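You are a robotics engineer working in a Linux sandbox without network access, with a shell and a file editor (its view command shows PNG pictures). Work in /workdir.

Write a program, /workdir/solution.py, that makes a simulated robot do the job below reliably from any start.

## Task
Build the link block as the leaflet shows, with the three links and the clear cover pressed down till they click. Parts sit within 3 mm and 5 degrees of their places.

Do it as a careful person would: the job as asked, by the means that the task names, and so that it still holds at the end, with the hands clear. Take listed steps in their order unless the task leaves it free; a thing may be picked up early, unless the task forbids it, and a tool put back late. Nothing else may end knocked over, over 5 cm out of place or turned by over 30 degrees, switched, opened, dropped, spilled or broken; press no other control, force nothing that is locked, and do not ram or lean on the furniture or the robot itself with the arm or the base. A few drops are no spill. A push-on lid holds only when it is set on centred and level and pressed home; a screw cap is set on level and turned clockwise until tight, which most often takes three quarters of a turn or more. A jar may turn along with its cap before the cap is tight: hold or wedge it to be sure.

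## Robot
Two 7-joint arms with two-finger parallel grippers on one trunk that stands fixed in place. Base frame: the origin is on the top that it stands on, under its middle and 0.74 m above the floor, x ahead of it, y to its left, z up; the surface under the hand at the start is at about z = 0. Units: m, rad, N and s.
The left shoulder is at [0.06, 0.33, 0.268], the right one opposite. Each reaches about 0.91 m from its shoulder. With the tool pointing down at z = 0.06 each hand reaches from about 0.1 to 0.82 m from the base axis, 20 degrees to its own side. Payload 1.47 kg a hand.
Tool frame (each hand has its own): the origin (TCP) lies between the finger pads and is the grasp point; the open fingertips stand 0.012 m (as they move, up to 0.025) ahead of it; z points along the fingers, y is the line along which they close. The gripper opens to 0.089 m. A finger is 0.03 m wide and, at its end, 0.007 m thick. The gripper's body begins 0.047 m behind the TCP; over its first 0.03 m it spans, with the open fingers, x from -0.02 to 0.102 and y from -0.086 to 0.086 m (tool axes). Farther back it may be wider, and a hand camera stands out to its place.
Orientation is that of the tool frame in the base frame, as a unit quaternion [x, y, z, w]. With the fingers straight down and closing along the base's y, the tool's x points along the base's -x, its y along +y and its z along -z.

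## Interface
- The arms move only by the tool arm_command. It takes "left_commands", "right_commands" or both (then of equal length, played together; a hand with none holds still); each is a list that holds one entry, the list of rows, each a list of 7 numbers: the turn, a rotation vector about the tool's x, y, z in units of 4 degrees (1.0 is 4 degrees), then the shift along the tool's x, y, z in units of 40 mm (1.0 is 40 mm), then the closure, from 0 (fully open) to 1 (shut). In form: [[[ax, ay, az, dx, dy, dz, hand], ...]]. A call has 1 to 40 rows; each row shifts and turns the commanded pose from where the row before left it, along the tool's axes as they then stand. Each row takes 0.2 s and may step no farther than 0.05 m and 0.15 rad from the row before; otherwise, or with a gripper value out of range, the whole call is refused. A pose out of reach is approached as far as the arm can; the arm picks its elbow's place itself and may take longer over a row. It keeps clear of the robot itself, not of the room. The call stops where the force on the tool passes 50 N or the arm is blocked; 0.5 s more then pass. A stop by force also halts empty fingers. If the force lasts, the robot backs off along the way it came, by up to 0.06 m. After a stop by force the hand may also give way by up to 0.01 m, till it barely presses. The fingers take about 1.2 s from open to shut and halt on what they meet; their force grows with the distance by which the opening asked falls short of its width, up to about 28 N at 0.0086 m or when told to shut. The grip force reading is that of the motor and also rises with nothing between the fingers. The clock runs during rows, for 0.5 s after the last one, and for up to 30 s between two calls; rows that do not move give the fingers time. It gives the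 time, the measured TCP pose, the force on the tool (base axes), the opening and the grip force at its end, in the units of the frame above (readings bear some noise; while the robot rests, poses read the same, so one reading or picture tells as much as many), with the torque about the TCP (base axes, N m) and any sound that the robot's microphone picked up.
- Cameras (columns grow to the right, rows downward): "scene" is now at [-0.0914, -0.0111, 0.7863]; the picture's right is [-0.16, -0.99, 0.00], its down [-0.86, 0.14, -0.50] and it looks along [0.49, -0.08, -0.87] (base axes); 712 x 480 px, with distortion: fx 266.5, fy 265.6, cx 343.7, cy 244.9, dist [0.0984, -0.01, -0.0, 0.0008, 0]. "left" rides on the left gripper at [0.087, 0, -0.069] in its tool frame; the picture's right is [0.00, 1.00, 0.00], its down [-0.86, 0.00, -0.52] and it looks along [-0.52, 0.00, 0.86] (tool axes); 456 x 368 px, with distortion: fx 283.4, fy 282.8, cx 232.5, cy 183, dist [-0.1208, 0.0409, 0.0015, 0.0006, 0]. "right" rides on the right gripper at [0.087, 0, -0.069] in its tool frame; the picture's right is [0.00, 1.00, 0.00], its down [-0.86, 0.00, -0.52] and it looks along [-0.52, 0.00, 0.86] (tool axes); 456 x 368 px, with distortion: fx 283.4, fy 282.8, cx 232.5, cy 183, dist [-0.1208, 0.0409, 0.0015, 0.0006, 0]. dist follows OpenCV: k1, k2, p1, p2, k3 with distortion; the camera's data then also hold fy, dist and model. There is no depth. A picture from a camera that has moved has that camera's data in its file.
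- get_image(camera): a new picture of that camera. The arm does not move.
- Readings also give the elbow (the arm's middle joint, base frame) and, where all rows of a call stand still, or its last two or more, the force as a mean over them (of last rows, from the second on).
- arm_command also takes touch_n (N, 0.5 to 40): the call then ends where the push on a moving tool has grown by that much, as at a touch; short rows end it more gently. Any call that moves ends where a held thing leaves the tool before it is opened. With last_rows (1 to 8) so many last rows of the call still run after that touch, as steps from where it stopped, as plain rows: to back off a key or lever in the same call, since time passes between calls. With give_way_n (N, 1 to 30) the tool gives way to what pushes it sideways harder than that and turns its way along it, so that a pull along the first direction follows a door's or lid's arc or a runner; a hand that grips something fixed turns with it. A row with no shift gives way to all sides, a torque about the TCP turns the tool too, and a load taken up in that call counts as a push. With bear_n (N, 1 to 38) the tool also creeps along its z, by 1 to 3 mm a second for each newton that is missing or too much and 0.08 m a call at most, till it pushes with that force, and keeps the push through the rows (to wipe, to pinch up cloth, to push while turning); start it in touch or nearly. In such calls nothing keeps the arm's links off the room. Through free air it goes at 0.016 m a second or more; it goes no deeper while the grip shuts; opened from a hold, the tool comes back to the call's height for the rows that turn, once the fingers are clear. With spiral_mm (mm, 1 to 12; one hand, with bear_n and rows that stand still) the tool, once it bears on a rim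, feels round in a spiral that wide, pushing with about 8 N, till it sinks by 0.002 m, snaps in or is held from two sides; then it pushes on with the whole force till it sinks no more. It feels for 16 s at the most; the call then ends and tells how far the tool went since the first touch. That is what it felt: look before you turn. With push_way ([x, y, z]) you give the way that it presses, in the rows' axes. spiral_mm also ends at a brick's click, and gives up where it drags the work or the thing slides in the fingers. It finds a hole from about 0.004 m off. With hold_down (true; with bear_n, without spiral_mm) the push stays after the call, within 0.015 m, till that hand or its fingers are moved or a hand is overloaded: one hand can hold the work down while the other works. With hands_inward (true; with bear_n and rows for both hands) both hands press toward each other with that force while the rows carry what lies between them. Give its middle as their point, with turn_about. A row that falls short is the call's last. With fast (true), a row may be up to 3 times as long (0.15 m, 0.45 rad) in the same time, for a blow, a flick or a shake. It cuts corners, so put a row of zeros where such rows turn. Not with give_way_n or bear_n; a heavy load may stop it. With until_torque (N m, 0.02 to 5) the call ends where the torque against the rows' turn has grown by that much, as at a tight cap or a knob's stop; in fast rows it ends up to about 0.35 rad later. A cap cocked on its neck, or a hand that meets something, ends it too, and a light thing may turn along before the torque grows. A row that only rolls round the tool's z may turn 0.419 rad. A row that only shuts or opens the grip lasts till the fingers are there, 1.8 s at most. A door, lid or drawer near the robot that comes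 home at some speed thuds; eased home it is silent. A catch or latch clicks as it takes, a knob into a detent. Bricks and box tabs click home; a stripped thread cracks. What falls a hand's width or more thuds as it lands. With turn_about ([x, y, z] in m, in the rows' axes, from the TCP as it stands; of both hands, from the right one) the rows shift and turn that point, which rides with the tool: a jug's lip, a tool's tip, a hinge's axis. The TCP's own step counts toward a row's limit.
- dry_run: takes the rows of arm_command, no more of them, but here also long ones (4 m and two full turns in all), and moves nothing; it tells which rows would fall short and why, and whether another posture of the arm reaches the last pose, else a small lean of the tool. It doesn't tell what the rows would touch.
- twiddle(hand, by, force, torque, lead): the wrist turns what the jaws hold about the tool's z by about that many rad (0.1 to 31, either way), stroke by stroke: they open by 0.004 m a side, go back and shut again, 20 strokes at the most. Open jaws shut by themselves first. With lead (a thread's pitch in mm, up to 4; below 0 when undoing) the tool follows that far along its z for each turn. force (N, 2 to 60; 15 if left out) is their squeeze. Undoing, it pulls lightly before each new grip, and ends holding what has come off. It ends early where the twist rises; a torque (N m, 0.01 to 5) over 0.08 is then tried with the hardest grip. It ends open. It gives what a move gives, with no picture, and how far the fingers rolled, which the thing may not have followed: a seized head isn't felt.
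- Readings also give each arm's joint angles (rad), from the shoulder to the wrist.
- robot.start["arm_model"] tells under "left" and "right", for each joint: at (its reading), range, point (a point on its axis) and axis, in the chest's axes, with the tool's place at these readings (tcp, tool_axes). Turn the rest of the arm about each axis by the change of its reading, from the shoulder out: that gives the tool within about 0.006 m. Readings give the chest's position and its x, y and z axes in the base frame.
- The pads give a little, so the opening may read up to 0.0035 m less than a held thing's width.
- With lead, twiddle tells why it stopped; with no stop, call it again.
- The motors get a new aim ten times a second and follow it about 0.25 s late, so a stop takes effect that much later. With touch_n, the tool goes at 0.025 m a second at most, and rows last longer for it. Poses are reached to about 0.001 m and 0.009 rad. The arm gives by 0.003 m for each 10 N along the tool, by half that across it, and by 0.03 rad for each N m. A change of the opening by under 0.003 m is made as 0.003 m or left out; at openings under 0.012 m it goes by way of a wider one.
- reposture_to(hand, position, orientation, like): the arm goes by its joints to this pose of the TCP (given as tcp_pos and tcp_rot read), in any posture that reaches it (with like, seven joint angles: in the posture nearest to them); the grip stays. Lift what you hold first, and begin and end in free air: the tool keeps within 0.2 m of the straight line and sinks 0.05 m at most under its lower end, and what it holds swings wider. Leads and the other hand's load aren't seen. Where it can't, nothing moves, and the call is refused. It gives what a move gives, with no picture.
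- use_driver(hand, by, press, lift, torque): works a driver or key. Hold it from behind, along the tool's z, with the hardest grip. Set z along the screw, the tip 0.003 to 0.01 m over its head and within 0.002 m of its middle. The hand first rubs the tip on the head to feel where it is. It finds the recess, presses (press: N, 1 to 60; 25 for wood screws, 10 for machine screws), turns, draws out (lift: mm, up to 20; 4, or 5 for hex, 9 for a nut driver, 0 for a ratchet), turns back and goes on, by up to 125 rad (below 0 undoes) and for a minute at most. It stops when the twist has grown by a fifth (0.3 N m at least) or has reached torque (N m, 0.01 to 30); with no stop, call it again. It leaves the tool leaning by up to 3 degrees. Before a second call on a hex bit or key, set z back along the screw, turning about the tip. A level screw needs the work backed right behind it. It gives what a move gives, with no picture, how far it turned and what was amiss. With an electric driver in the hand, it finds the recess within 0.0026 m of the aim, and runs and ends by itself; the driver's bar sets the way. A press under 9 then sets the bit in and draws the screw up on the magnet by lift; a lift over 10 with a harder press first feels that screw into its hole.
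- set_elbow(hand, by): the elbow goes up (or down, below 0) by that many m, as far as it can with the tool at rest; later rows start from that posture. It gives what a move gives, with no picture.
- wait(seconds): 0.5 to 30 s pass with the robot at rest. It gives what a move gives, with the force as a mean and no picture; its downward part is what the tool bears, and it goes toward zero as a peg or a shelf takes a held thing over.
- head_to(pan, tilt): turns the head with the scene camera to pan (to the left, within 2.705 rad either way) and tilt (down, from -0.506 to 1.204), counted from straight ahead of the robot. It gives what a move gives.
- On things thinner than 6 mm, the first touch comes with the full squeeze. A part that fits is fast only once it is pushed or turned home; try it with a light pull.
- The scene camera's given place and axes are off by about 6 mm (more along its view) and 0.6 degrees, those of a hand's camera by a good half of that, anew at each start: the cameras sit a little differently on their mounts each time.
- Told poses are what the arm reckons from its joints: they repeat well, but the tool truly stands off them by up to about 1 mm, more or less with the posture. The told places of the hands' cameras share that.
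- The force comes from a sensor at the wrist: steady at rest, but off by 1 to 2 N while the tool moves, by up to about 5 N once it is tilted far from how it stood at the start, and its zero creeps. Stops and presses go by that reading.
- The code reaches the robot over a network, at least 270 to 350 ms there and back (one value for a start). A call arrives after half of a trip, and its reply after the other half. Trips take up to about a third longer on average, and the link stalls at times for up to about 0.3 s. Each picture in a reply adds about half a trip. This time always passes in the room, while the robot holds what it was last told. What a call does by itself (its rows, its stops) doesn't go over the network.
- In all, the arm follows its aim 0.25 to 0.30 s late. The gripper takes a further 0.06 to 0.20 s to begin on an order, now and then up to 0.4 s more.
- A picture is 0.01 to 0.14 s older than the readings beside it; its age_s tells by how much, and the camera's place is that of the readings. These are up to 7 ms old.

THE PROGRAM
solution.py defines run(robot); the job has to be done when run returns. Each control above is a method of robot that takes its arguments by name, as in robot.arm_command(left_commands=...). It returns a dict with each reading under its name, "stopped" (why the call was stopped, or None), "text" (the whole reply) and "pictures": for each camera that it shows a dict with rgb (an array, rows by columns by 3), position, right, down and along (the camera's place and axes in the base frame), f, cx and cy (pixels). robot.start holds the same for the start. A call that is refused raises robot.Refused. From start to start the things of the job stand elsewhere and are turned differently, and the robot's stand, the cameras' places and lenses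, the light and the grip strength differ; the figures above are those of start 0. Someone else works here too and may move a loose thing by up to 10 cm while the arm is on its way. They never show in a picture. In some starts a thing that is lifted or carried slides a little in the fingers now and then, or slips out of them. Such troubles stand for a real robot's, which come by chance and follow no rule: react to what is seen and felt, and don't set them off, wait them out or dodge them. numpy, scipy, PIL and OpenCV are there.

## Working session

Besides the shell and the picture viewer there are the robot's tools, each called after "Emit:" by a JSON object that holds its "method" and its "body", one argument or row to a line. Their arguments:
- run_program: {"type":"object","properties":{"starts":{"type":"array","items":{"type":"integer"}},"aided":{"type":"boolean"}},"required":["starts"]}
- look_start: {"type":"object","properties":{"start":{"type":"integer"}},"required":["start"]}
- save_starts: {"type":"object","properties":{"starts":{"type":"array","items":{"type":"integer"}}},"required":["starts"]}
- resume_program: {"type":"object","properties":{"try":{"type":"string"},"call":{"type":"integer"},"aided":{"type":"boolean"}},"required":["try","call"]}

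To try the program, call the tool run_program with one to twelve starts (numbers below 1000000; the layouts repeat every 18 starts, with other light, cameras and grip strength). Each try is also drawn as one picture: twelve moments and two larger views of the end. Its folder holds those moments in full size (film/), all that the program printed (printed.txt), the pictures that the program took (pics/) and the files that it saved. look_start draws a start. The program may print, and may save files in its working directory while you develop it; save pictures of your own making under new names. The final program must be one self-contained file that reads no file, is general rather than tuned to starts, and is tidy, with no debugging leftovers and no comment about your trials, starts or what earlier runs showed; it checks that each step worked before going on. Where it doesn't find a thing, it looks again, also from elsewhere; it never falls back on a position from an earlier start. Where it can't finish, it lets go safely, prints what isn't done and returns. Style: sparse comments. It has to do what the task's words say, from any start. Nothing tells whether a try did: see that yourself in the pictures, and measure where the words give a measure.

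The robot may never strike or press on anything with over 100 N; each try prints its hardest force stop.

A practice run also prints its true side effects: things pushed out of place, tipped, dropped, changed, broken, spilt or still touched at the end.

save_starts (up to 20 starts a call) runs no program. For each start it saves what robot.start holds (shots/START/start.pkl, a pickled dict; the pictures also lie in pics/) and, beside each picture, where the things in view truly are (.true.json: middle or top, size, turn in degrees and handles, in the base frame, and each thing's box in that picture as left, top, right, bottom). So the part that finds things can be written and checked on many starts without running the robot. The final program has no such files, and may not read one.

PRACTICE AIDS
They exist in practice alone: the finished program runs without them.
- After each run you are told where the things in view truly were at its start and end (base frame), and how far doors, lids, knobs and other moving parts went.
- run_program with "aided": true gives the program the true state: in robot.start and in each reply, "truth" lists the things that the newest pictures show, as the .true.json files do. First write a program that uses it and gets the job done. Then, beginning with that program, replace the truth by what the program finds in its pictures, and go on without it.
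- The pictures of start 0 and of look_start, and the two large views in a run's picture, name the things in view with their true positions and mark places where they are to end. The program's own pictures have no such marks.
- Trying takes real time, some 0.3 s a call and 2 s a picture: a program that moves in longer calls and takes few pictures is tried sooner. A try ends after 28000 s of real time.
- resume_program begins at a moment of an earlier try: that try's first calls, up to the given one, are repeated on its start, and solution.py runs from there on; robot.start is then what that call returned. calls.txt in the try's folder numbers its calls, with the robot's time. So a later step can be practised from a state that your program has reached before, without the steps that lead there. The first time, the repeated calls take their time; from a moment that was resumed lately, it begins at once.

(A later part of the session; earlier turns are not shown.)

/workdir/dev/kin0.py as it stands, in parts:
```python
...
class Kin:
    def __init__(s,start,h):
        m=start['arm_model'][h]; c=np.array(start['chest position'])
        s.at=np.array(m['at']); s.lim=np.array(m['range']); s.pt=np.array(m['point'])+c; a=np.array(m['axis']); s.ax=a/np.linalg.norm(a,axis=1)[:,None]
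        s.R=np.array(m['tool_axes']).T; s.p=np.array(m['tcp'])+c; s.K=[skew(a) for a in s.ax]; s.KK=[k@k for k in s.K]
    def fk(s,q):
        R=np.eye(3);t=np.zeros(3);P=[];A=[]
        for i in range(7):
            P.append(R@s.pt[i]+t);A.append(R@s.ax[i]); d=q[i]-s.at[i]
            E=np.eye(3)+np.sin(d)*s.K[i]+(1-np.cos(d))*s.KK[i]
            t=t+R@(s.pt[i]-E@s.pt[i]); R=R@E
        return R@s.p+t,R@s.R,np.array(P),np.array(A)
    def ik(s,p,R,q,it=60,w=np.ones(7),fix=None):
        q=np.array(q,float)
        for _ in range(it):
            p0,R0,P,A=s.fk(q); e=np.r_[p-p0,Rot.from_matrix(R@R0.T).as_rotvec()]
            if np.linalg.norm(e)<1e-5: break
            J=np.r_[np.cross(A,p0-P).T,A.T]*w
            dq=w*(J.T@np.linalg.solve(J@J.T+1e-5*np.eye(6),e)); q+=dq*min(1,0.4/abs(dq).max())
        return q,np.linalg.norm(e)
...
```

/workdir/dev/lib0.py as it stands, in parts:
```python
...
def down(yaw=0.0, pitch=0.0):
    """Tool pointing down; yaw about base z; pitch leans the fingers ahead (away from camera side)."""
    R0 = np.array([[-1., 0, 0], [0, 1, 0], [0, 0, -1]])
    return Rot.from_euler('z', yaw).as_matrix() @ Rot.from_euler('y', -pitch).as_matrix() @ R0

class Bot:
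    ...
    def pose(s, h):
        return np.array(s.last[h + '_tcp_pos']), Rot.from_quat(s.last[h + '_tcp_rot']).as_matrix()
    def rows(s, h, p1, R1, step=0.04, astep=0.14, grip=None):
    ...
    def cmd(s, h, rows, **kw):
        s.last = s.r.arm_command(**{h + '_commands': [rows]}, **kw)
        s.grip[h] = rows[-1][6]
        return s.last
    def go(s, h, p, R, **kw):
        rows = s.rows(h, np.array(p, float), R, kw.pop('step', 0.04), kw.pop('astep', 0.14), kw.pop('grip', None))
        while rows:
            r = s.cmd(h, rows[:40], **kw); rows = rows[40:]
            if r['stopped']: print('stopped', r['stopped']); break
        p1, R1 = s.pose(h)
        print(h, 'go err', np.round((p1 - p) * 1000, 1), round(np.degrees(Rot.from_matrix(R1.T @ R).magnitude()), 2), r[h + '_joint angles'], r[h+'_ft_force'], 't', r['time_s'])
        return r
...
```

View /tmp/a.png

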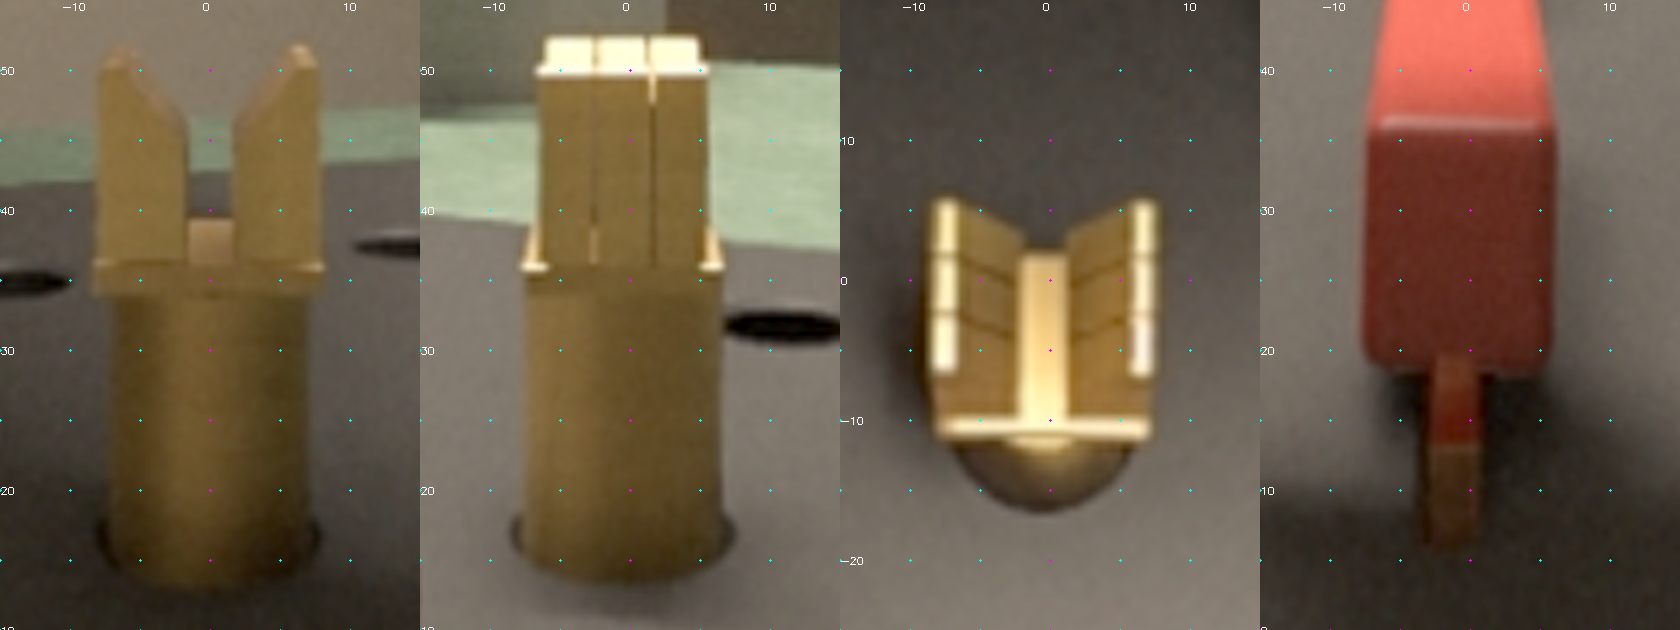

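View /tmp/b.png

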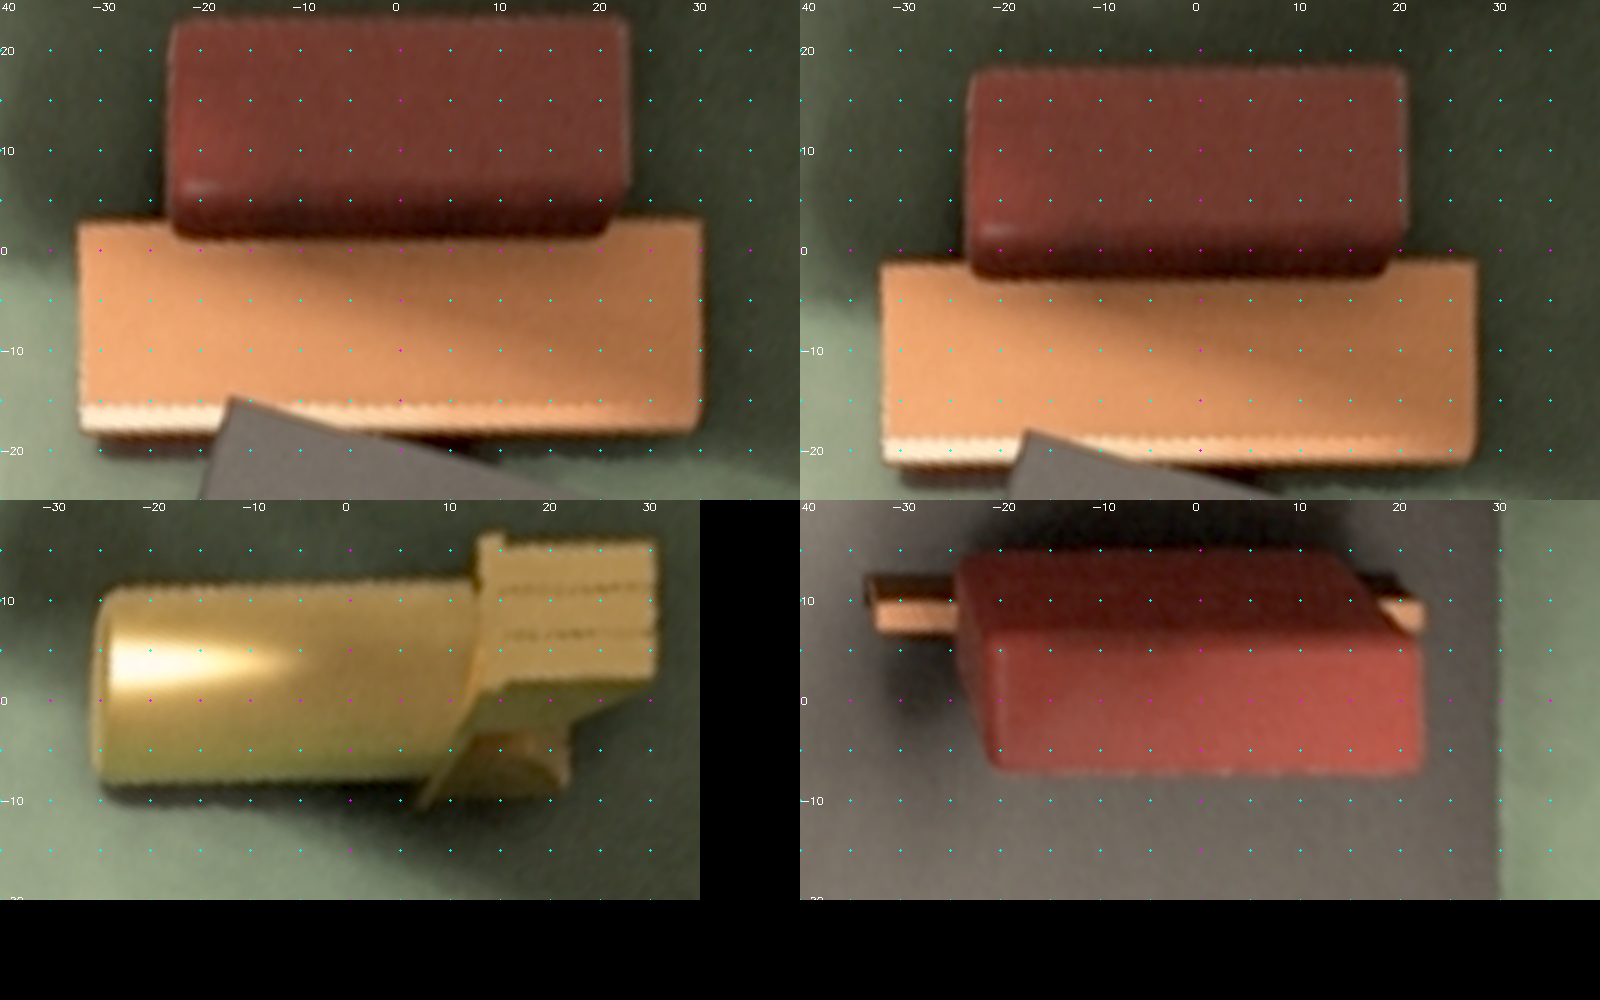

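View /tmp/c.png

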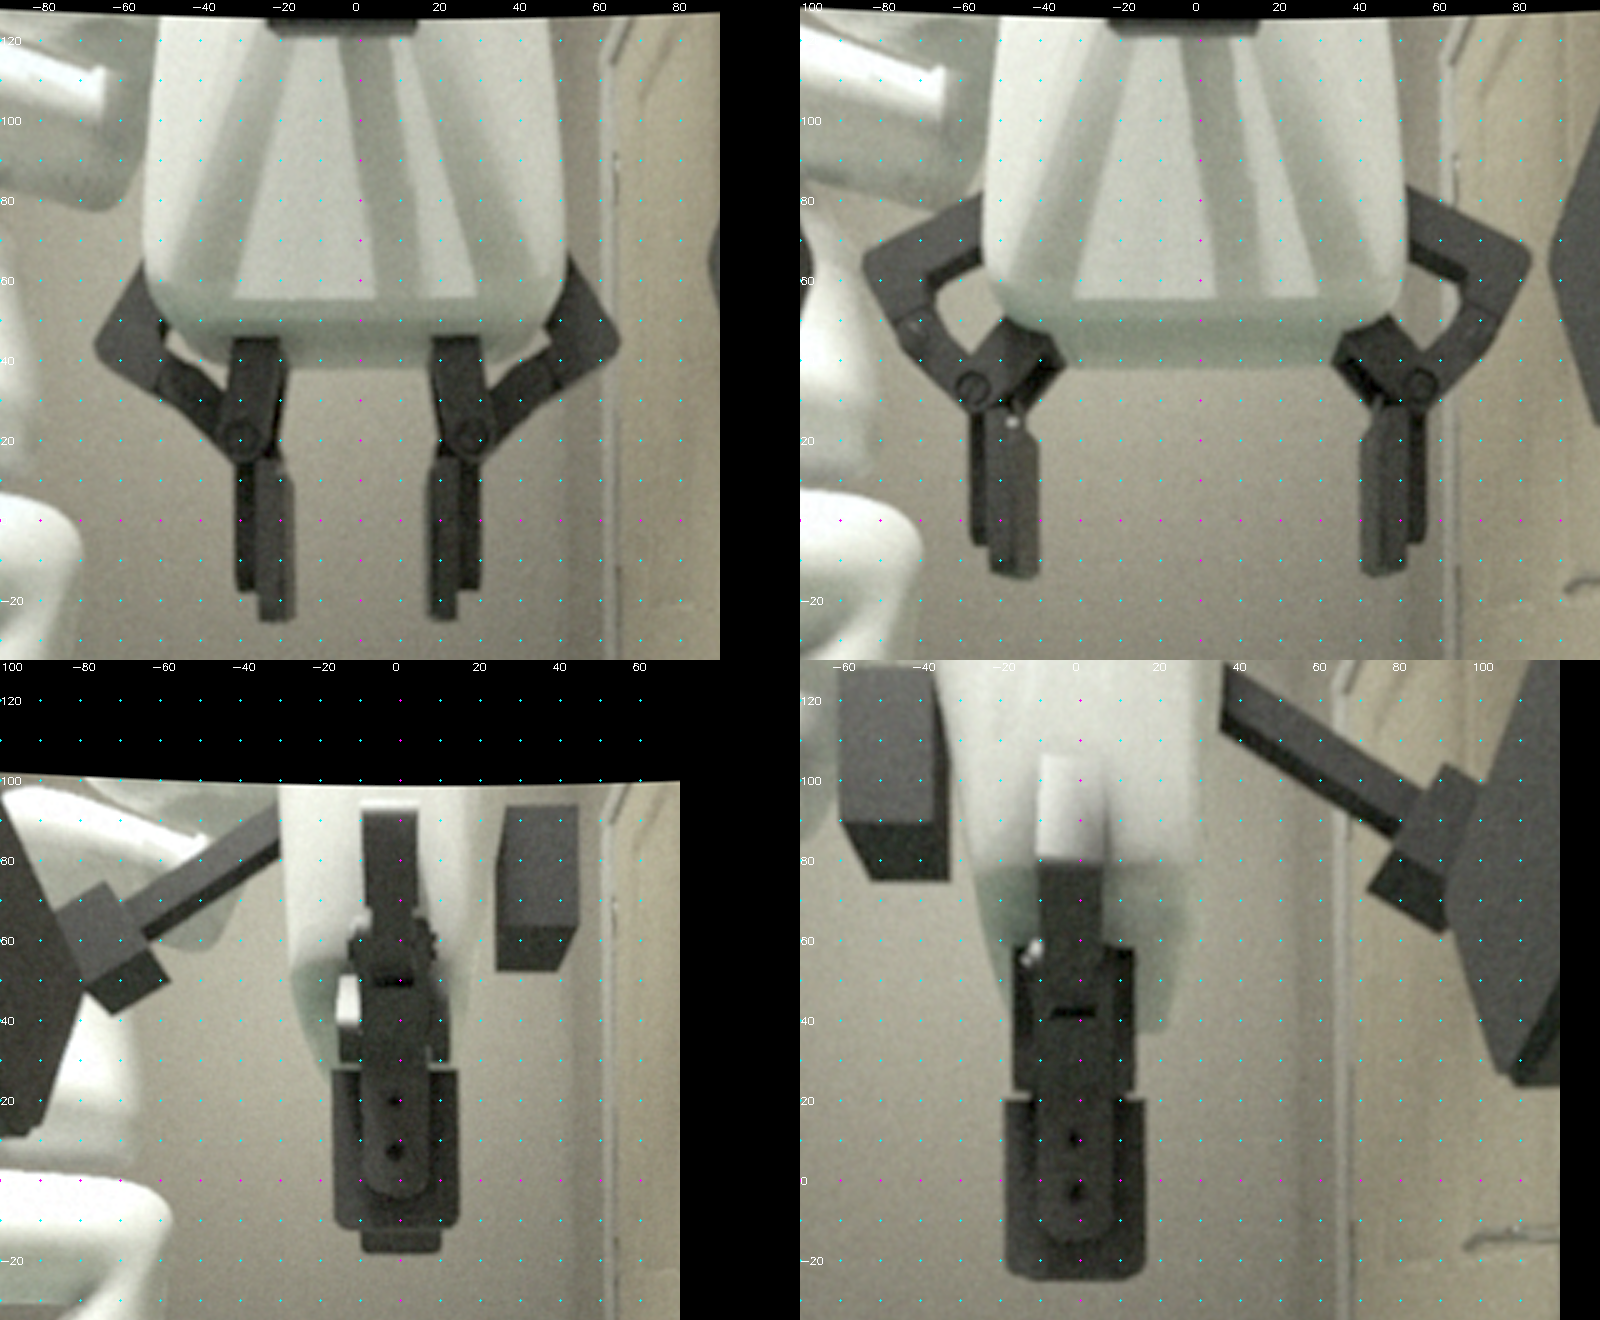

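```bash
cd /workdir
cat > solution.py <<'EOF'
import sys; sys.path.insert(0, '/workdir/dev')
from lib0 import *
from kin0 import Kin
np.set_printoptions(precision=2, suppress=True, linewidth=150)
def run(robot):
    b = Bot(robot); K = {h: Kin(robot.start, h) for h in ('left', 'right')}
    def rep(h, p, R, seed):
        q, e = K[h].ik(np.array(p, float), R, seed)
        q[6] = (q[6] + np.pi) % (2 * np.pi) - np.pi
        q0 = np.array(b.last[h + '_joint angles']); t0 = b.last['time_s']
        try:
            b.last = robot.reposture_to(hand=h, position=[float(x) for x in p], orientation=[float(x) for x in Rot.from_matrix(R).as_quat()], like=[float(x) for x in q])
        except robot.Refused as ex:
            print('refused', h, p, q, ex); return False
        q1 = np.array(b.last[h + '_joint angles'])
        print(h, 'rep', p, q1, 'dt', round(b.last['time_s'] - t0, 1), 'qerr', abs(q1 - q).max().round(2), b.last['stopped'])
        return True
    def dry(h, pts):
        p0, R = b.pose(h); rows = []
        for p in pts:
            rows.append([0, 0, 0, *map(float, R.T @ (np.array(p) - p0) / 0.04), 0.6]); p0 = np.array(p)
        return robot.dry_run(**{h + '_commands': [rows]})['text'][:260].replace('hand would fall short', '')
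    h = 'left'
    b.cmd(h, [[0, 0, 0, 0, 0, 0, 0.6]])
    for name, seed in (('normal', [0, -0.2, 0, 2.3, 0, 0.9, -1.5]), ('flip+', [0.5, -0.2, -0.4, 2.3, 2.8, -0.9, 0]), ('flip-', [-0.5, -0.2, 0.4, 2.3, -2.8, -0.9, 0])):
        for yaw in (0, 90, 180):
            R = down(np.radians(yaw + 5))
            if rep(h, [0.33, 0.33, 0.2], R, seed):
                for z in (0.15, 0.06):
                    print('  ', name, yaw, z, dry(h, [[0.06 + r, 0.33, z] for r in np.arange(0.22, 0.095, -0.01)]))
            elif name != 'normal':
                q0 = np.array(b.last[h + '_joint angles'])
                q1, _ = K[h].ik(np.array([0.33, 0.33, 0.2]), R, seed); q1[6] = (q1[6] + np.pi) % (2 * np.pi) - np.pi
                for t in (0.25, 0.5, 0.75, 1):
                    q = q0 + t * (q1 - q0); p, Rr, _, _ = K[h].fk(q); rep(h, p, Rr, q)
EOF
```

```text
(no output)
```

Emit:
{"method": "run_program", "body": {
  "starts": [5]
}}

```text
start 5: the program ran to its end; ended at 43 s after 28 calls; force stops 0; side effects: none; picture: runs/006_start5/film.png
truly, at the start (base frame, m): link block base middle [0.282, -0.136, 0.014], turned -80.0 degrees; large fork terminal middle [0.216, 0.162, 0.025], turned -63.0 degrees; large fork terminal middle [0.221, 0.096, 0.025], turned -63.0 degrees; large fork terminal middle [0.262, 0.075, 0.029], turned -84.0 degrees; large fork terminal middle [0.442, 0.16, 0.025], turned 29.0 degrees; large fork terminal middle [0.231, 0.294, 0.025], turned 39.0 degrees; large fork terminal middle [0.346, 0.008, 0.025], turned 74.0 degrees; blue barrier middle [0.294, -0.374, 0.041], turned -90.0 degrees; blue barrier middle [0.293, -0.464, 0.041], turned -90.0 degrees; copper link middle [0.409, 0.305, 0.007], turned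 86.0 degrees; copper link middle [0.386, 0.151, 0.022], turned -90.0 degrees; copper link middle [0.386, 0.075, 0.022], turned -90.0 degrees; clear cover middle [0.436, -0.492, 0.062], turned 51.0 degrees; link block leaflet middle [0.589, -0.112, 0.133], turned -95.0 degrees; black parts board middle [0.33, 0.15, 0.009], turned -90.0 degrees; black parts board middle [0.345, -0.42, 0.009], turned -90.0 degrees
truly, at the end (base frame, m): link block base middle [0.282, -0.136, 0.014], turned -80.0 degrees; large fork terminal middle [0.216, 0.162, 0.025], turned -63.0 degrees; large fork terminal middle [0.221, 0.096, 0.025], turned -63.0 degrees; large fork terminal middle [0.262, 0.075, 0.029], turned -84.0 degrees; large fork terminal middle [0.442, 0.16, 0.025], turned 29.0 degrees; large fork terminal middle [0.231, 0.294, 0.025], turned 39.0 degrees; large fork terminal middle [0.346, 0.008, 0.025], turned 74.0 degrees; blue barrier middle [0.294, -0.374, 0.041], turned -90.0 degrees; blue barrier middle [0.293, -0.464, 0.041], turned -90.0 degrees; copper link middle [0.409, 0.305, 0.007], turned 86.0 degrees; copper link middle [0.386, 0.151, 0.022], turned -90.0 degrees; copper link middle [0.386, 0.075, 0.022], turned -90.0 degrees; clear cover middle [0.436, -0.492, 0.062], turned 51.0 degrees; black parts board middle [0.33, 0.15, 0.009], turned -90.0 degrees; link block leaflet middle [0.589, -0.112, 0.133], turned -95.0 degrees; black parts board middle [0.345, -0.42, 0.009], turned -90.0 degrees
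ip+ 0 0.06 left : row 5, 6, 7, 8, 9, 10, 11, 12, 13 (row 5: the arm would meet the robot's body; short by 0.004 m and 0.0 rad; no clear posture reaches the last pose from here)
left rep [0.33, 0.33, 0.2] [ 0.47 -0.14 -0.42  2.26  3.07 -1.    1.75] dt 3.7 qerr 0.15 None
   flip+ 90 0.15 left : row 10, 11, 12, 13 (row 10: the arm would meet the robot's body; short by 0.009 m and 0.0 rad; no clear posture reaches the last pose from here)
   flip+ 90 0.06 left : row 10, 11, 12, 13 (row 10: the arm would meet the robot's body; short by 0.013 m and 0.0 rad; no clear posture reaches the last pose from here)
left rep [0.33, 0.33, 0.2] [ 1.4  -0.42 -1.11  2.29  2.71 -1.08 -2.52] dt 6.6 qerr 0.04 None
   flip+ 180 0.15 left : row 10, 11, 12, 13 (row 10: the arm would meet the robot's body; short by 0.004 m and 0.0 rad; no clear posture reaches the last pose from here; it does with the tool turned by [-0.017, 0.262, 0.0] rad about the base axes)
   flip+ 180 0.06 left : row 11, 12, 13 (row 11: the arm would meet the robot's body; short by 0.01 m and 0.0 rad; no clear posture reaches the last pose from here)
left rep [0.33, 0.33, 0.2] [-0.5  -0.14  0.45  2.27 -3.07 -1.   -0.01] dt 9.1 qerr 0.01 None
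   flip- 0 0.15 left : row 7, 8, 9, 10, 11, 12, 13 (row 7: the arm would meet the robot's body; short by 0.009 m and 0.0 rad; no clear posture reaches the last pose from here)
   flip- 0 0.06 left : row 6, 7, 8, 9, 10, 11, 12, 13 (row 6: the arm would meet the robot's body; short by 0.013 m and 0.0 rad; no clear posture reaches the last pose from here)
left rep [0.33, 0.33, 0.2] [-0.79 -0.17  0.71  2.27 -3.01 -1.01  1.5 ] dt 3.6 qerr 0.04 None
   flip- 90 0.15 left : row 10, 11, 12, 13 (row 10: the arm would meet the robot's body; short by 0.006 m and 0.0 rad; no clear posture reaches the last pose from here)
   flip- 90 0.06 left : row 9, 10, 11, 12, 13 (row 9: the arm would meet the robot's body; short by 0.006 m and 0.0 rad; no clear posture reaches the last pose from here)
left rep [0.33, 0.33, 0.2] [-1.46 -0.48  1.14  2.3  -2.65 -1.11  2.62] dt 3.2 qerr 0.03 None
   flip- 180 0.15 left : row 9, 11, 12, 13 (row 9: the arm would meet the robot's body; short by 0.01 m and 0.0 rad; no clear posture reaches the last pose from here; it does with the tool turned by [-0.017, 0.262, 0.0] rad about the base axes)
   flip- 180 0.06 left : row 9, 11, 12, 13 (row 9: the arm would meet the robot's body; short by 0.01 m and 0.0 rad; no clear posture reaches the last pose from here)
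```

```bash
cd /workdir; cat runs/006*/printed.txt | cut -c1-300 | head -14
```

```text
left rep [0.33, 0.33, 0.2] [ 0.22 -0.71 -0.2   2.72 -0.14  1.13 -2.93] dt 2.0 qerr 0.01 None
   normal 0 0.15 left : row 6, 7, 8, 9, 10, 11, 12, 13 (row 6: the arm would meet the robot's body; short by 0.004 m and 0.0 rad; no clear posture reaches the last pose from here)
   normal 0 0.06 left : row 6, 7, 8, 9, 10, 11, 12, 13 (row 6: the arm would meet the robot's body; short by 0.013 m and 0.0 rad; no clear posture reaches the last pose from here)
left rep [0.33, 0.33, 0.2] [-0.02 -0.7   0.02  2.72  0.01  1.12 -1.49] dt 3.5 qerr 0.02 None
   normal 90 0.15 left : row 10, 11, 12, 13 (row 10: the arm would meet the robot's body; short by 0.009 m and 0.0 rad; no clear posture reaches the last pose from here)
   normal 90 0.06 left : row 7, 8, 9, 10, 11, 12, 13 (row 7: joint 4 at its end (1 is at the shoulder); short by 0.006 m and 0.0 rad; no clear posture reaches the last pose from here)
left rep [0.33, 0.33, 0.2] [-0.2  -0.71  0.18  2.72  0.13  1.13 -0.03] dt 3.7 qerr 0.02 None
   normal 180 0.15 left : row 11, 12, 13 (row 11: the arm would meet the robot's body; short by 0.005 m and 0.0 rad; no clear posture reaches the last pose from here; it does with the tool turned by [-0.017, 0.262, 0.0] rad about the base axes)
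   normal 180 0.06 left : row 7, 8, 9, 10, 11, 12, 13 (row 7: joint 4 at its end (1 is at the shoulder); short by 0.006 m and 0.0 rad; no clear posture reaches the last pose from here)
left rep [0.33, 0.33, 0.2] [ 0.53 -0.14 -0.47  2.27  3.06 -1.    0.19] dt 5.1 qerr 0.04 None
   flip+ 0 0.15 left : row 6, 7, 8, 9, 10, 11, 12, 13 (row 6: the arm would meet the robot's body; short by 0.008 m and 0.0 rad; no clear posture reaches the last pose from here)
   flip+ 0 0.06 left : row 5, 6, 7, 8, 9, 10, 11, 12, 13 (row 5: the arm would meet the robot's body; short by 0.004 m and 0.0 rad; no clear posture reaches the last pose from here)
left rep [0.33, 0.33, 0.2] [ 0.47 -0.14 -0.42  2.26  3.07 -1.    1.75] dt 3.7 qerr 0.15 None
   flip+ 90 0.15 left : row 10, 11, 12, 13 (row 10: the arm would meet the robot's body; short by 0.009 m and 0.0 rad; no clear posture reaches the last pose from here)
```

```bash
cd /workdir
cat > dev/p1_geom.py <<'EOF'
"""Builds the link block: six fork terminals, three links, two barriers and the clear cover."""
import itertools
import math

import cv2
import numpy as np
from scipy import ndimage
from scipy.spatial import ConvexHull
from scipy.spatial.transform import Rotation

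MM = 0.001
UP = np.array([0.0, 0.0, 1.0])


class Trouble(Exception):
    """A step did not work."""


# ---------------------------------------------------------------- poses

def shift(x=0.0, y=0.0, z=0.0):
    pose = np.eye(4)
    pose[:3, 3] = x, y, z
    return pose


def spin(vector):
    pose = np.eye(4)
    pose[:3, :3] = cv2.Rodrigues(np.asarray(vector, float))[0]
    return pose


def turn(axis, degrees):
    return spin(np.eye(3)["xyz".index(axis)] * math.radians(degrees))


def flat(x, y, z, degrees):
    return shift(x, y, z) @ turn("z", degrees)


def pointing_down(position, yaw=0.0, lean=0.0):
    """Tool pose; the camera faces along yaw, and lean swings the fingers that way too."""
    return flat(*position, yaw) @ turn("y", 180 - lean)


def raised(pose, height):
    return shift(z=height) @ pose


def inverse(pose):
    out = np.eye(4)
    out[:3, :3] = pose[:3, :3].T
    out[:3, 3] = -pose[:3, :3].T @ pose[:3, 3]
    return out


def apply(pose, points):
    return np.asarray(points) @ pose[:3, :3].T + pose[:3, 3]


def rotvec(pose):
    return Rotation.from_matrix(pose[..., :3, :3]).as_rotvec()


def heading(vector):
    return math.degrees(math.atan2(vector[1], vector[0]))


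def wrap(angle, period=360.0):
    return (angle + period / 2) % period - period / 2


def angle_between(a, b):
    return math.degrees(math.acos(np.clip(np.dot(a, b), -1, 1)))


def gap(a, b):
    """Distance (m) and angle (degrees) between two poses."""
    return np.linalg.norm(a[:3, 3] - b[:3, 3]), math.degrees(np.linalg.norm(rotvec(inverse(a) @ b)))


def unit(vectors):
    return vectors / np.maximum(np.linalg.norm(vectors, axis=-1, keepdims=True), 1e-12)


def moved_planes(pose, planes):
    return planes @ inverse(pose)


# ---------------------------------------------------------------- shapes

class Solid:
    """A convex body, given by its corners in mm."""

    def __init__(self, corners, colour=None):
        self.corners = np.array(corners, float) * MM
        self.colour = colour
        hull = ConvexHull(self.corners)
        self.planes = hull.equations[np.unique(hull.equations.round(6) + 0.0, axis=0, return_index=True)[1]]
        self.edges = []
        for i, others in enumerate(hull.neighbors):
            for j in others[others > i]:
                normals = hull.equations[[i, j], :3]
                if normals[0] @ normals[1] < 0.9999:
                    ends = sorted(set(hull.simplices[i]) & set(hull.simplices[j]))
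                    self.edges.append((*self.corners[ends], *normals))


def box(x, y, z, colour=None):
    spans = [span if isinstance(span, tuple) else (-span, span) for span in (x, y, z)]
    return Solid(list(itertools.product(*spans)), colour)


def ring(x, y, z, radius, count=24):
    angles = np.arange(count) * 2 * math.pi / count
    return [(x + radius * math.cos(a), y + radius * math.sin(a), z) for a in angles]


def rectangle(x, y, z, half_x, half_y):
    return [(x + i * half_x, y + j * half_y, z) for i, j in ((-1, -1), (1, -1), (1, 1), (-1, 1))]
EOF
cat > dev/p4_arm.py <<'EOF'


# ---------------------------------------------------------------- arms

FULL_WIDTH = 0.0888
FOOT_RADIUS = 0.078
CAMERA_MOUNT = shift(0.087, 0, -0.069) @ turn("y", -31.2) @ turn("z", 90)


def fingertip(width):
    return math.sqrt(0.055 ** 2 - (width / 2 - 0.0092) ** 2) - 0.0295


def hand_spheres(width):
    """Spheres (x, y, z, radius) that fill the gripper; the fingers come first."""
    half, tip = width / 2 / MM, fingertip(width) / MM
    one_side = [(x, half + 3.5, tip - z, 3.7) for x in (-11.7, -4, 4, 11.7) for z in (3.3, 11, 19, 28, 37)]
    one_side += [(x, half + 9, tip - z, 4) for x in (-4.5, 4.5) for z in (11, 20, 30)]
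    one_side += [(x, half + 11, tip - 46, 9) for x in (-6, 6)]
    one_side += [(0, half + 24, tip - 58, 10), (0, 46 + 0.6 * half, tip - 70 - 0.15 * half, 13)]
    one_side += [(0, 35, -67, 23), (0, 26, -100, 31)]
    middle = [(0, 0, -68, 23), (0, 0, -100, 33), (0, 0, -140, 44), (-42, 0, -96, 20), (-42, 0, -116, 20),
              (87, 0, -76, 22), (58, 0, -100, 13)]
    return np.array([(x, side * y, z, r) for x, y, z, r in one_side for side in (-1, 1)] + middle) * MM


def clearance(spheres, blocks):
    """Least room between spheres (..., n, 4) and convex blocks (k, 6, 4) or the table."""
    room = spheres[..., 2]
    if len(blocks):
        outside = spheres[..., :3] @ blocks[..., :3].reshape(-1, 3).T + blocks[..., 3].ravel()
        room = np.minimum(room, outside.reshape(*room.shape, -1, 6).max(-1).min(-1))
    return (room - spheres[..., 3]).min(-1)


def carried(poses, spheres):
    poses = np.asarray(poses)
    centres = spheres[:, :3] @ poses[:, :3, :3].transpose(0, 2, 1) + poses[:, None, :3, 3]
    return np.concatenate([centres, np.broadcast_to(spheres[:, 3:], (*centres.shape[:2], 1))], -1)


def sphere_gap(first, second):
    distance = np.linalg.norm(first[..., None, :3] - second[:, :3], axis=-1)
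    return (distance - first[..., None, 3] - second[:, 3]).min((-1, -2))


def line(start, end, step=0.045, degrees=8.0, long_way=False):
    """Poses from start to end; the tool rolls about its own axis while that axis swings."""
    relative = inverse(start) @ end
    axis = np.cross(UP, relative[:3, 2])
    swing = unit(axis) * math.atan2(np.linalg.norm(axis), relative[2, 2])
    roll = heading((spin(-swing) @ relative)[:3, 0])
    if long_way:
        roll -= math.copysign(360, roll)
    way = end[:3, 3] - start[:3, 3]
    sweep = math.hypot(roll, math.degrees(np.linalg.norm(swing)))
    count = max(1, math.ceil(np.linalg.norm(way) / step), math.ceil(sweep / degrees))
    return [shift(*way * t) @ start @ spin(swing * t) @ turn("z", roll * t) for t in np.arange(1, count + 1) / count]


def polyline(poses, **options):
    return [pose for a, b in zip(poses, poses[1:]) for pose in line(a, b, **options)]


class Arm:
    """One arm: its kinematics, its readings and its plain moves."""

    def __init__(self, robot, name):
        self.robot, self.name = robot, name
        start = robot.start
        model = start["arm_model"][name]
        chest = shift(*start["chest position"])
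        chest[:3, :3] = np.array(start["chest axes"]).T
        self.zero, self.limits = np.array(model["at"]), np.array(model["range"])
        self.points = apply(chest, model["point"])
        self.axes = unit(np.array(model["axis"]) @ chest[:3, :3].T)
        self.twists = np.zeros((7, 4, 4))
        self.twists[:, :3, :3] = np.cross(np.eye(3), self.axes[:, None])
        self.twists[:, :3, 3] = np.cross(self.points, self.axes)
        self.rest = shift(*model["tcp"])
        self.rest[:3, :3] = Rotation.from_matrix(np.array(model["tool_axes"]).T).as_matrix()
        self.rest = chest @ self.rest
        self.foot = self.points[0, :2]
        self.side = math.copysign(1, self.foot[1])
        self.camera_fix = np.eye(4)
        self.other = None
        self.load = None
        self.closure = 0.0
        self.read(start)
        self.aim = self.pose

    def read(self, reply):
        name = self.name
        self.pose = shift(*reply[name + "_tcp_pos"])
        self.pose[:3, :3] = Rotation.from_quat(reply[name + "_tcp_rot"]).as_matrix()
        self.joints = np.array(reply[name + "_joint angles"])
        self.width = reply[name + "_gripper_width"]
        self.force = np.array(reply[name + "_ft_force"])
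        self.torque = np.array(reply[name + "_ft_torque"])

    def chain(self, joints):
        """Tool poses, joint points and joint axes for many postures."""
        angles = (np.atleast_2d(joints) - self.zero)[..., None, None]
        links = np.eye(4) + np.sin(angles) * self.twists + (1 - np.cos(angles)) * (self.twists @ self.twists)
        for i in range(1, 7):
            links[:, i] = links[:, i - 1] @ links[:, i]
        points = (links[..., :3, :3] @ self.points[..., None])[..., 0] + links[..., :3, 3]
        axes = (links[..., :3, :3] @ self.axes[..., None])[..., 0]
        return links[:, 6] @ self.rest, points, axes

    def solve(self, goal, joints, rounds):
        """Moves postures to the goal by least joint motion, as the arm itself does."""
        joints = np.array(joints, float, ndmin=2)
        for left in range(rounds, -1, -1):
            tools, points, axes = self.chain(joints)
            error = np.hstack([goal[:3, 3] - tools[:, :3, 3], rotvec(goal @ tools.transpose(0, 2, 1))])
            reached = abs(error).max(1) < 5e-4
            if reached.all() or not left:
                return joints, reached
            jacobian = np.concatenate([np.cross(axes, tools[:, None, :3, 3] - points), axes], 2)
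            square = jacobian.transpose(0, 2, 1) @ jacobian + 2e-5 * np.eye(6)
            step = (jacobian @ np.linalg.solve(square, error[..., None]))[..., 0]
            joints += step * np.minimum(1, 0.5 / np.maximum(abs(step).max(1, keepdims=True), 1e-9))

    def trace(self, joints, poses):
        """Postures along a path of rows, or None if the arm cannot follow it freely."""
        out = [joints]
        for pose in poses:
            joints, reached = self.solve(pose, joints, 4)
            if not reached[0] or self.slack(joints[0]) < 0.04 or abs(joints[0] - out[-1]).max() > 0.5:
                return None
            out.append(joints[0])
        return np.array(out)

    def slack(self, joints):
        return np.minimum(joints - self.limits[:, 0], self.limits[:, 1] - joints).min(-1)

    def strain(self, joints):
        """How poor postures are: a low elbow, a joint near its end, a straight elbow or wrist."""
        joints = np.atleast_2d(joints)
        elbow = self.chain(joints)[1][:, 3, 2]
        return (8 * np.maximum(0, 0.48 - elbow) + 5 * np.maximum(0, 0.25 - self.slack(joints))
                + 3 * np.maximum(0, 0.9 - joints[:, 3]) + 2 * np.maximum(0, 0.3 - abs(joints[:, 5]))
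                + 0.5 * (abs(joints[:, 4]) > 2))

    def postures(self, goal):
        """Postures that reach the goal, the best first."""
        bearing = math.radians(heading(goal[:2, 3] - self.foot)) * self.axes[0, 2]
        seeds = [(bearing - 0.8 * twist, -0.4, twist, 2.3, roll, bend, 0)
                 for twist in (-0.9, -0.4, 0, 0.4, 0.9) for roll, bend in ((0, 1), (1.4, 1), (-1.4, 1), (2.7, -0.8),
                                                                          (-2.7, -0.8))]
        joints, reached = self.solve(goal, seeds, 18)
        joints[:, 0::2] = wrap(joints[:, 0::2], 2 * math.pi)
        joints = joints[reached & (self.slack(joints) > 0.06)]
        if not len(joints):
            return joints
        cost = self.strain(joints) + 0.3 * abs(joints[:, 2]) + 0.1 * abs(joints[:, 0])
        return joints[np.argsort(cost)]

    def body(self, joints, width):
        """Spheres of the arm's links and of its hand."""
        tools, points, _ = self.chain(joints)
        shoulder, elbow, wrist, flange = (points[:, i] for i in (1, 3, 4, 6))
        centres = [0.5 * (shoulder + elbow), elbow, 0.7 * elbow + 0.3 * wrist, 0.35 * elbow + 0.65 * wrist, wrist,
                   flange - 0.09 * tools[:, :3, 2], flange - 0.035 * tools[:, :3, 2]]
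        radii = np.tile([[0.1], [0.105], [0.085], [0.075], [0.07], [0.055], [0.05]], (len(tools), 1, 1))
        return np.concatenate([np.stack(centres, 1), radii], -1), carried(tools, hand_spheres(width))

    def trunk_room(self, spheres):
        """Room between spheres and both arms' feet and the camera mast."""
        rooms = []
        for centre, radius, top in ((self.foot, FOOT_RADIUS, 0.3), (self.other.foot, FOOT_RADIUS, 0.3),
                                    ((-0.03, 0.0), 0.075, 0.8)):
            beside = np.linalg.norm(spheres[..., :2] - centre, axis=-1)
            rooms.append(np.hypot(beside, np.maximum(0, spheres[..., 2] - top)) - radius - spheres[..., 3])
        return np.min(rooms, 0).min(-1)

    def fits(self, joints, blocks, margin, width=None, other=None):
        """Whether all postures keep the arm and its load clear; other is the second arm's posture."""
        links, hand = self.body(joints, self.width if width is None else width)
        if self.trunk_room(hand).min() < 0 or self.trunk_room(links[:, 4:]).min() < -0.02:
            return False
        if clearance(links, blocks).min() < 0.01 or clearance(hand, blocks).min() < margin:
            return False
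        if other is not None:
            their_links, their_hand = (part[0] for part in self.other.body(other, self.other.width))
            if min(sphere_gap(links, np.vstack([their_links, their_hand])).min(),
                   sphere_gap(hand, their_links).min(), sphere_gap(hand, their_hand).min()) < 0.008:
                return False
        return True

    def send(self, poses, **options):
        """Plays rows through the poses and returns the last reply."""
        for first in range(0, len(poses), 40):
            rows = []
            for pose in poses[first:first + 40]:
                step = inverse(self.aim) @ pose
                rows.append([*map(float, np.degrees(rotvec(step)) / 4), *map(float, step[:3, 3] / 0.04),
                             self.closure])
                self.aim = pose
            reply = self.robot.arm_command(**{self.name + "_commands": [rows]}, **options)
            self.take_in(reply, bool(options))
            if reply["stopped"]:
                break
        return reply

    def take_in(self, reply, pressed=False):
        self.read(reply)
        self.other.read(reply)
        distance, angle = gap(self.aim, self.pose)
        if pressed or reply["stopped"] or distance > 2 * MM or angle > 1.2:
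            self.aim = self.pose

    def follow(self, poses):
        reply = self.send(poses)
        if reply["stopped"] or gap(poses[-1], self.pose)[0] > 0.012:
            raise Trouble(f"the {self.name} hand did not get where it should: {reply['stopped']}")

    def move(self, *poses, step=0.045):
        self.follow(polyline([self.aim, *poses], step=step))

    def repose(self, joints, goal=None):
        goal = self.chain(joints)[0][0] if goal is None else goal
        try:
            reply = self.robot.reposture_to(
                hand=self.name, position=goal[:3, 3].tolist(), like=joints.tolist(),
                orientation=Rotation.from_matrix(goal[:3, :3]).as_quat().tolist())
        except self.robot.Refused as refusal:
            raise Trouble(f"the {self.name} arm cannot take that posture: {refusal}") from None
        self.aim = goal
        self.take_in(reply)
        if reply["stopped"]:
            raise Trouble(f"the {self.name} arm was stopped: {reply['stopped']}")

    def set_width(self, width):
        self.closure = float(np.clip(1 - width / FULL_WIDTH, 0, 1))
        return self.send([self.aim])

    def in_reach(self, poses):
        rows = []
        for before, pose in zip([self.aim, *poses], poses):
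            step = inverse(before) @ pose
            rows.append([*map(float, np.degrees(rotvec(step)) / 4), *map(float, step[:3, 3] / 0.04), self.closure])
        return "fall short" not in self.robot.dry_run(**{self.name + "_commands": [rows[:40]]})["text"]

    # Travel

    def passable(self, joints, blocks):
        if not self.fits(joints, blocks, 0.008, other=self.other.joints):
            return False
        return self.load is None or clearance(carried(self.chain(joints)[0], self.load), blocks).min() > 0.006

    def goes_on(self, joints, goal, onward, strain=9.0):
        trace = self.trace(joints, polyline([goal, *onward]))
        return (trace is not None and self.strain(trace).max() < strain
                and self.fits(trace, np.zeros((0, 6, 4)), -1.0))

    def row_way(self, goal, onward, blocks):
        """A path of rows to the goal that is clear and ends in a good posture."""
        low = max(self.aim[2, 3], goal[2, 3])
        for height in (None, low, low + 0.04, low + 0.1):
            ends = [pose if height is None else raised(pose, height - pose[2, 3]) for pose in (self.aim, goal)]
            for long_way in (False, True):
                poses = line(*ends, long_way=long_way)
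                if ends[0][2, 3] > self.aim[2, 3] + MM:
                    poses = line(self.aim, ends[0]) + poses
                if ends[1][2, 3] > goal[2, 3] + MM:
                    poses += line(ends[1], goal)
                trace = self.trace(self.joints, poses) if len(poses) < 40 else None
                if trace is None:
                    continue
                limit = max(0.5, self.strain(self.joints)[0] + 0.1) if len(poses) < 8 else 0.5
                if (self.strain(trace[-1])[0] < limit and abs(trace[-1][[0, 2]]).max() < 2.2
                        and self.passable(trace[1:], blocks) and self.goes_on(trace[-1], goal, onward, limit + 0.5)):
                    return poses
        return None

    def swing_ok(self, first, second, blocks):
        """Whether the straight way in joint space is clear and stays near the tool's straight line."""
        steps = np.linspace(0, 1, max(6, int(abs(second - first).max() / 0.06)))[:, None]
        joints = first + steps * (second - first)
        places = self.chain(joints)[0][:, :3, 3]
        straight = places[0] + steps * (places[-1] - places[0])
        return (np.linalg.norm(places - straight, axis=1).max() < 0.17
                and places[:, 2].min() > min(places[0, 2], places[-1, 2]) - 0.04
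                and self.passable(joints[1:], blocks))

    def lifted(self, joints):
        """Postures higher up and nearer to the middle of the arm's range, to pass through."""
        pose = self.chain(joints)[0][0]
        outward = pose[:2, 3] - self.foot
        pull = unit(outward) * (np.clip(np.linalg.norm(outward), 0.27, 0.36) - np.linalg.norm(outward))
        options = [joints]
        for step in ((0, 0, 0.06), (*pull, 0.08), (*pull, max(0.1, 0.36 - pose[2, 3]))):
            found, reached = self.solve(shift(*step) @ pose, joints, 8)
            if reached[0] and self.slack(found[0]) > 0.05:
                options.append(found[0])
        return options

    def joint_way(self, target, blocks):
        starts, ends = self.lifted(self.joints), self.lifted(target)
        for i, j in sorted(itertools.product(range(len(starts)), range(len(ends))), key=sum):
            for middle in ([], [(starts[i] + ends[j]) / 2]):
                way = [starts[i]] * (i > 0) + middle + [ends[j]] * (j > 0) + [target]
                if all(self.swing_ok(a, b, blocks) for a, b in zip([self.joints, *way], way)):
                    return way
        return None

    def travel(self, goal, blocks, onward=(), posture=None):
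        """Goes through free air to the goal, in a posture from which the onward poses can be followed."""
        if posture is None:
            poses = self.row_way(goal, onward, blocks)
            if poses:
                return self.follow(poses)
            postures = self.postures(goal)
            cost = 0.4 * np.arange(len(postures)) ** 0.5 + 0.3 * abs(postures - self.joints).max(1, initial=0)
            postures = postures[np.argsort(cost)][:12]
        else:
            postures = [posture]
        for target in postures:
            if self.goes_on(target, goal, onward) and self.passable(target, blocks):
                way = self.joint_way(target, blocks)
                if way:
                    for joints in way[:-1]:
                        self.repose(joints)
                    return self.repose(target, goal)
        raise Trouble(f"the {self.name} hand finds no clear way")
EOF
cat > dev/collect.py <<'EOF'
import pickle, time
exec(open('/workdir/dev/p1_geom.py').read()); exec(open('/workdir/dev/p4_arm.py').read())
np.set_printoptions(precision=2, suppress=True, linewidth=150)
def run(robot):
    L, R = Arm(robot, 'left'), Arm(robot, 'right'); L.other, R.other = R, L
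    shots = []; truth = {}
    def note(r):
        for t in r.get('truth', []): truth[(t['name'], tuple(np.round(t['centre'], 2)))] = t
    note(robot.start)
    def pic(a, tag):
        r = robot.get_image(camera=a.name); note(r)
        shots.append(dict(tag=tag, hand=a.name, pic=r['pictures'][a.name], width=a.width, truth=r.get('truth'), joints=a.joints))
    def blk(x, y, z, pose=np.eye(4)): return moved_planes(pose, box(x, y, z).planes)
    def go(a, pose, tag, blocks):
        t = time.time()
        try: a.travel(pose, blocks)
        except Trouble as e:
            print(tag, e); return
        print(tag, a.name, a.joints, round(time.time() - t, 1))
        if tag != 'park': pic(a, tag)
    for a in (L, R):
        up = raised(a.aim, max(0.01, 0.33 - a.aim[2, 3]))
        a.move(up, pointing_down((0.3, a.side * 0.3, 0.33)))
    blocks = np.array([blk((450, 800), (-450, 300), (0, 270)), blk((0, 800), 800, (0, 130))])
    for a in (L, R):
        s = a.side; d = -0.05 * (s < 0)
        for x, y, z, yaw, lean in ((0.28, 0.3, 0.33, 0, -12), (0.26, 0.05, 0.33, 0, -12), (0.32, 0.05, 0.33, 180, -10), (0.32, 0.3, 0.33, 180, -10), (0.3, 0.42, 0.3, -90, -10)):
            go(a, pointing_down((x, s * y + d * (y > 0.1) * 2, z), s * yaw if yaw != 180 else 180, lean), 'survey', blocks)
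    things = list(truth.values())
    def named(n): return [t for t in things if t['name'] == n]
    lf = named('link block leaflet')[0]
    tent = Solid([(x, y, 0) for x in (-210, 210) for y in (-97, 97)] + [(x, y, 265) for x in (-210, 210) for y in (-2, 2)])
    blocks = [moved_planes(flat(*lf['centre'][:2], 0, lf['yaw']), tent.planes)]
    for t in things:
        if t is not lf and 'duster' not in t['name'] and 'size' in t:
            r = 500 * max(t['size'][:2]) if t['tilt'] < 10 else 500 * max(t['size'])
            blocks.append(blk(r, r, (0, t['foot_top_z'][1] * 1000), flat(*t['centre'][:2], 0, 0)))
    blocks = np.array(blocks)
    b = named('link block base')[0]
    for a in (L, R):
        for k in (0, 1, 2):
            yaw = b['yaw'] + 90 + (90 * k if np.cos(np.radians(b['yaw'] + 180)) > 0 else -90 * k)
            go(a, pointing_down((*b['centre'][:2], 0.13), yaw) @ shift(0.02 if k != 1 else -0.01, 0, 0), 'base', blocks)
        if a is L:
            ts = named('large fork terminal'); ts.sort(key=lambda t: -t['tilt'] - np.hypot(t['centre'][0] - 0.06, t['centre'][1] - 0.33))
            for t in ts[:3] + sorted(named('copper link'), key=lambda t: -t['tilt'] - t['centre'][0])[:2]:
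                go(a, pointing_down((*t['centre'][:2], t['foot_top_z'][1] + 0.06), np.random.uniform(0, 120)), t['name'], blocks)
        else:
            t = named('clear cover')[0]
            for yaw, z in ((0, 0.22), (-90, 0.22), (-160, 0.2)):
                go(a, pointing_down((*t['centre'][:2], z), yaw) @ shift(0.04, 0, 0), 'cover', blocks)
            t = max(named('blue barrier'), key=lambda t: -t['centre'][1])
            go(a, pointing_down((*t['centre'][:2], 0.14), -30), 'barrier', blocks)
        go(a, pointing_down((0.25, a.side * 0.5, 0.3), 0 if a is L else 0), 'park', blocks)
    r = robot.get_image(camera='scene'); note(r)
    pickle.dump(dict(shots=shots, truth=list(truth.values()), scene=r['pictures']['scene']), open('data.pkl', 'wb'))
EOF
cp dev/collect.py solution.py; python3 -c "
exec(open('dev/p1_geom.py').read()); exec(open('dev/p4_arm.py').read())
print((pointing_down((0.3689, 0.1317, 0.3545))@CAMERA_MOUNT).round(4))"
```

```text
[[-0.      0.8554  0.518   0.2819]
 [ 1.      0.      0.      0.1317]
 [-0.      0.518  -0.8554  0.4235]
 [ 0.      0.      0.      1.    ]]
```

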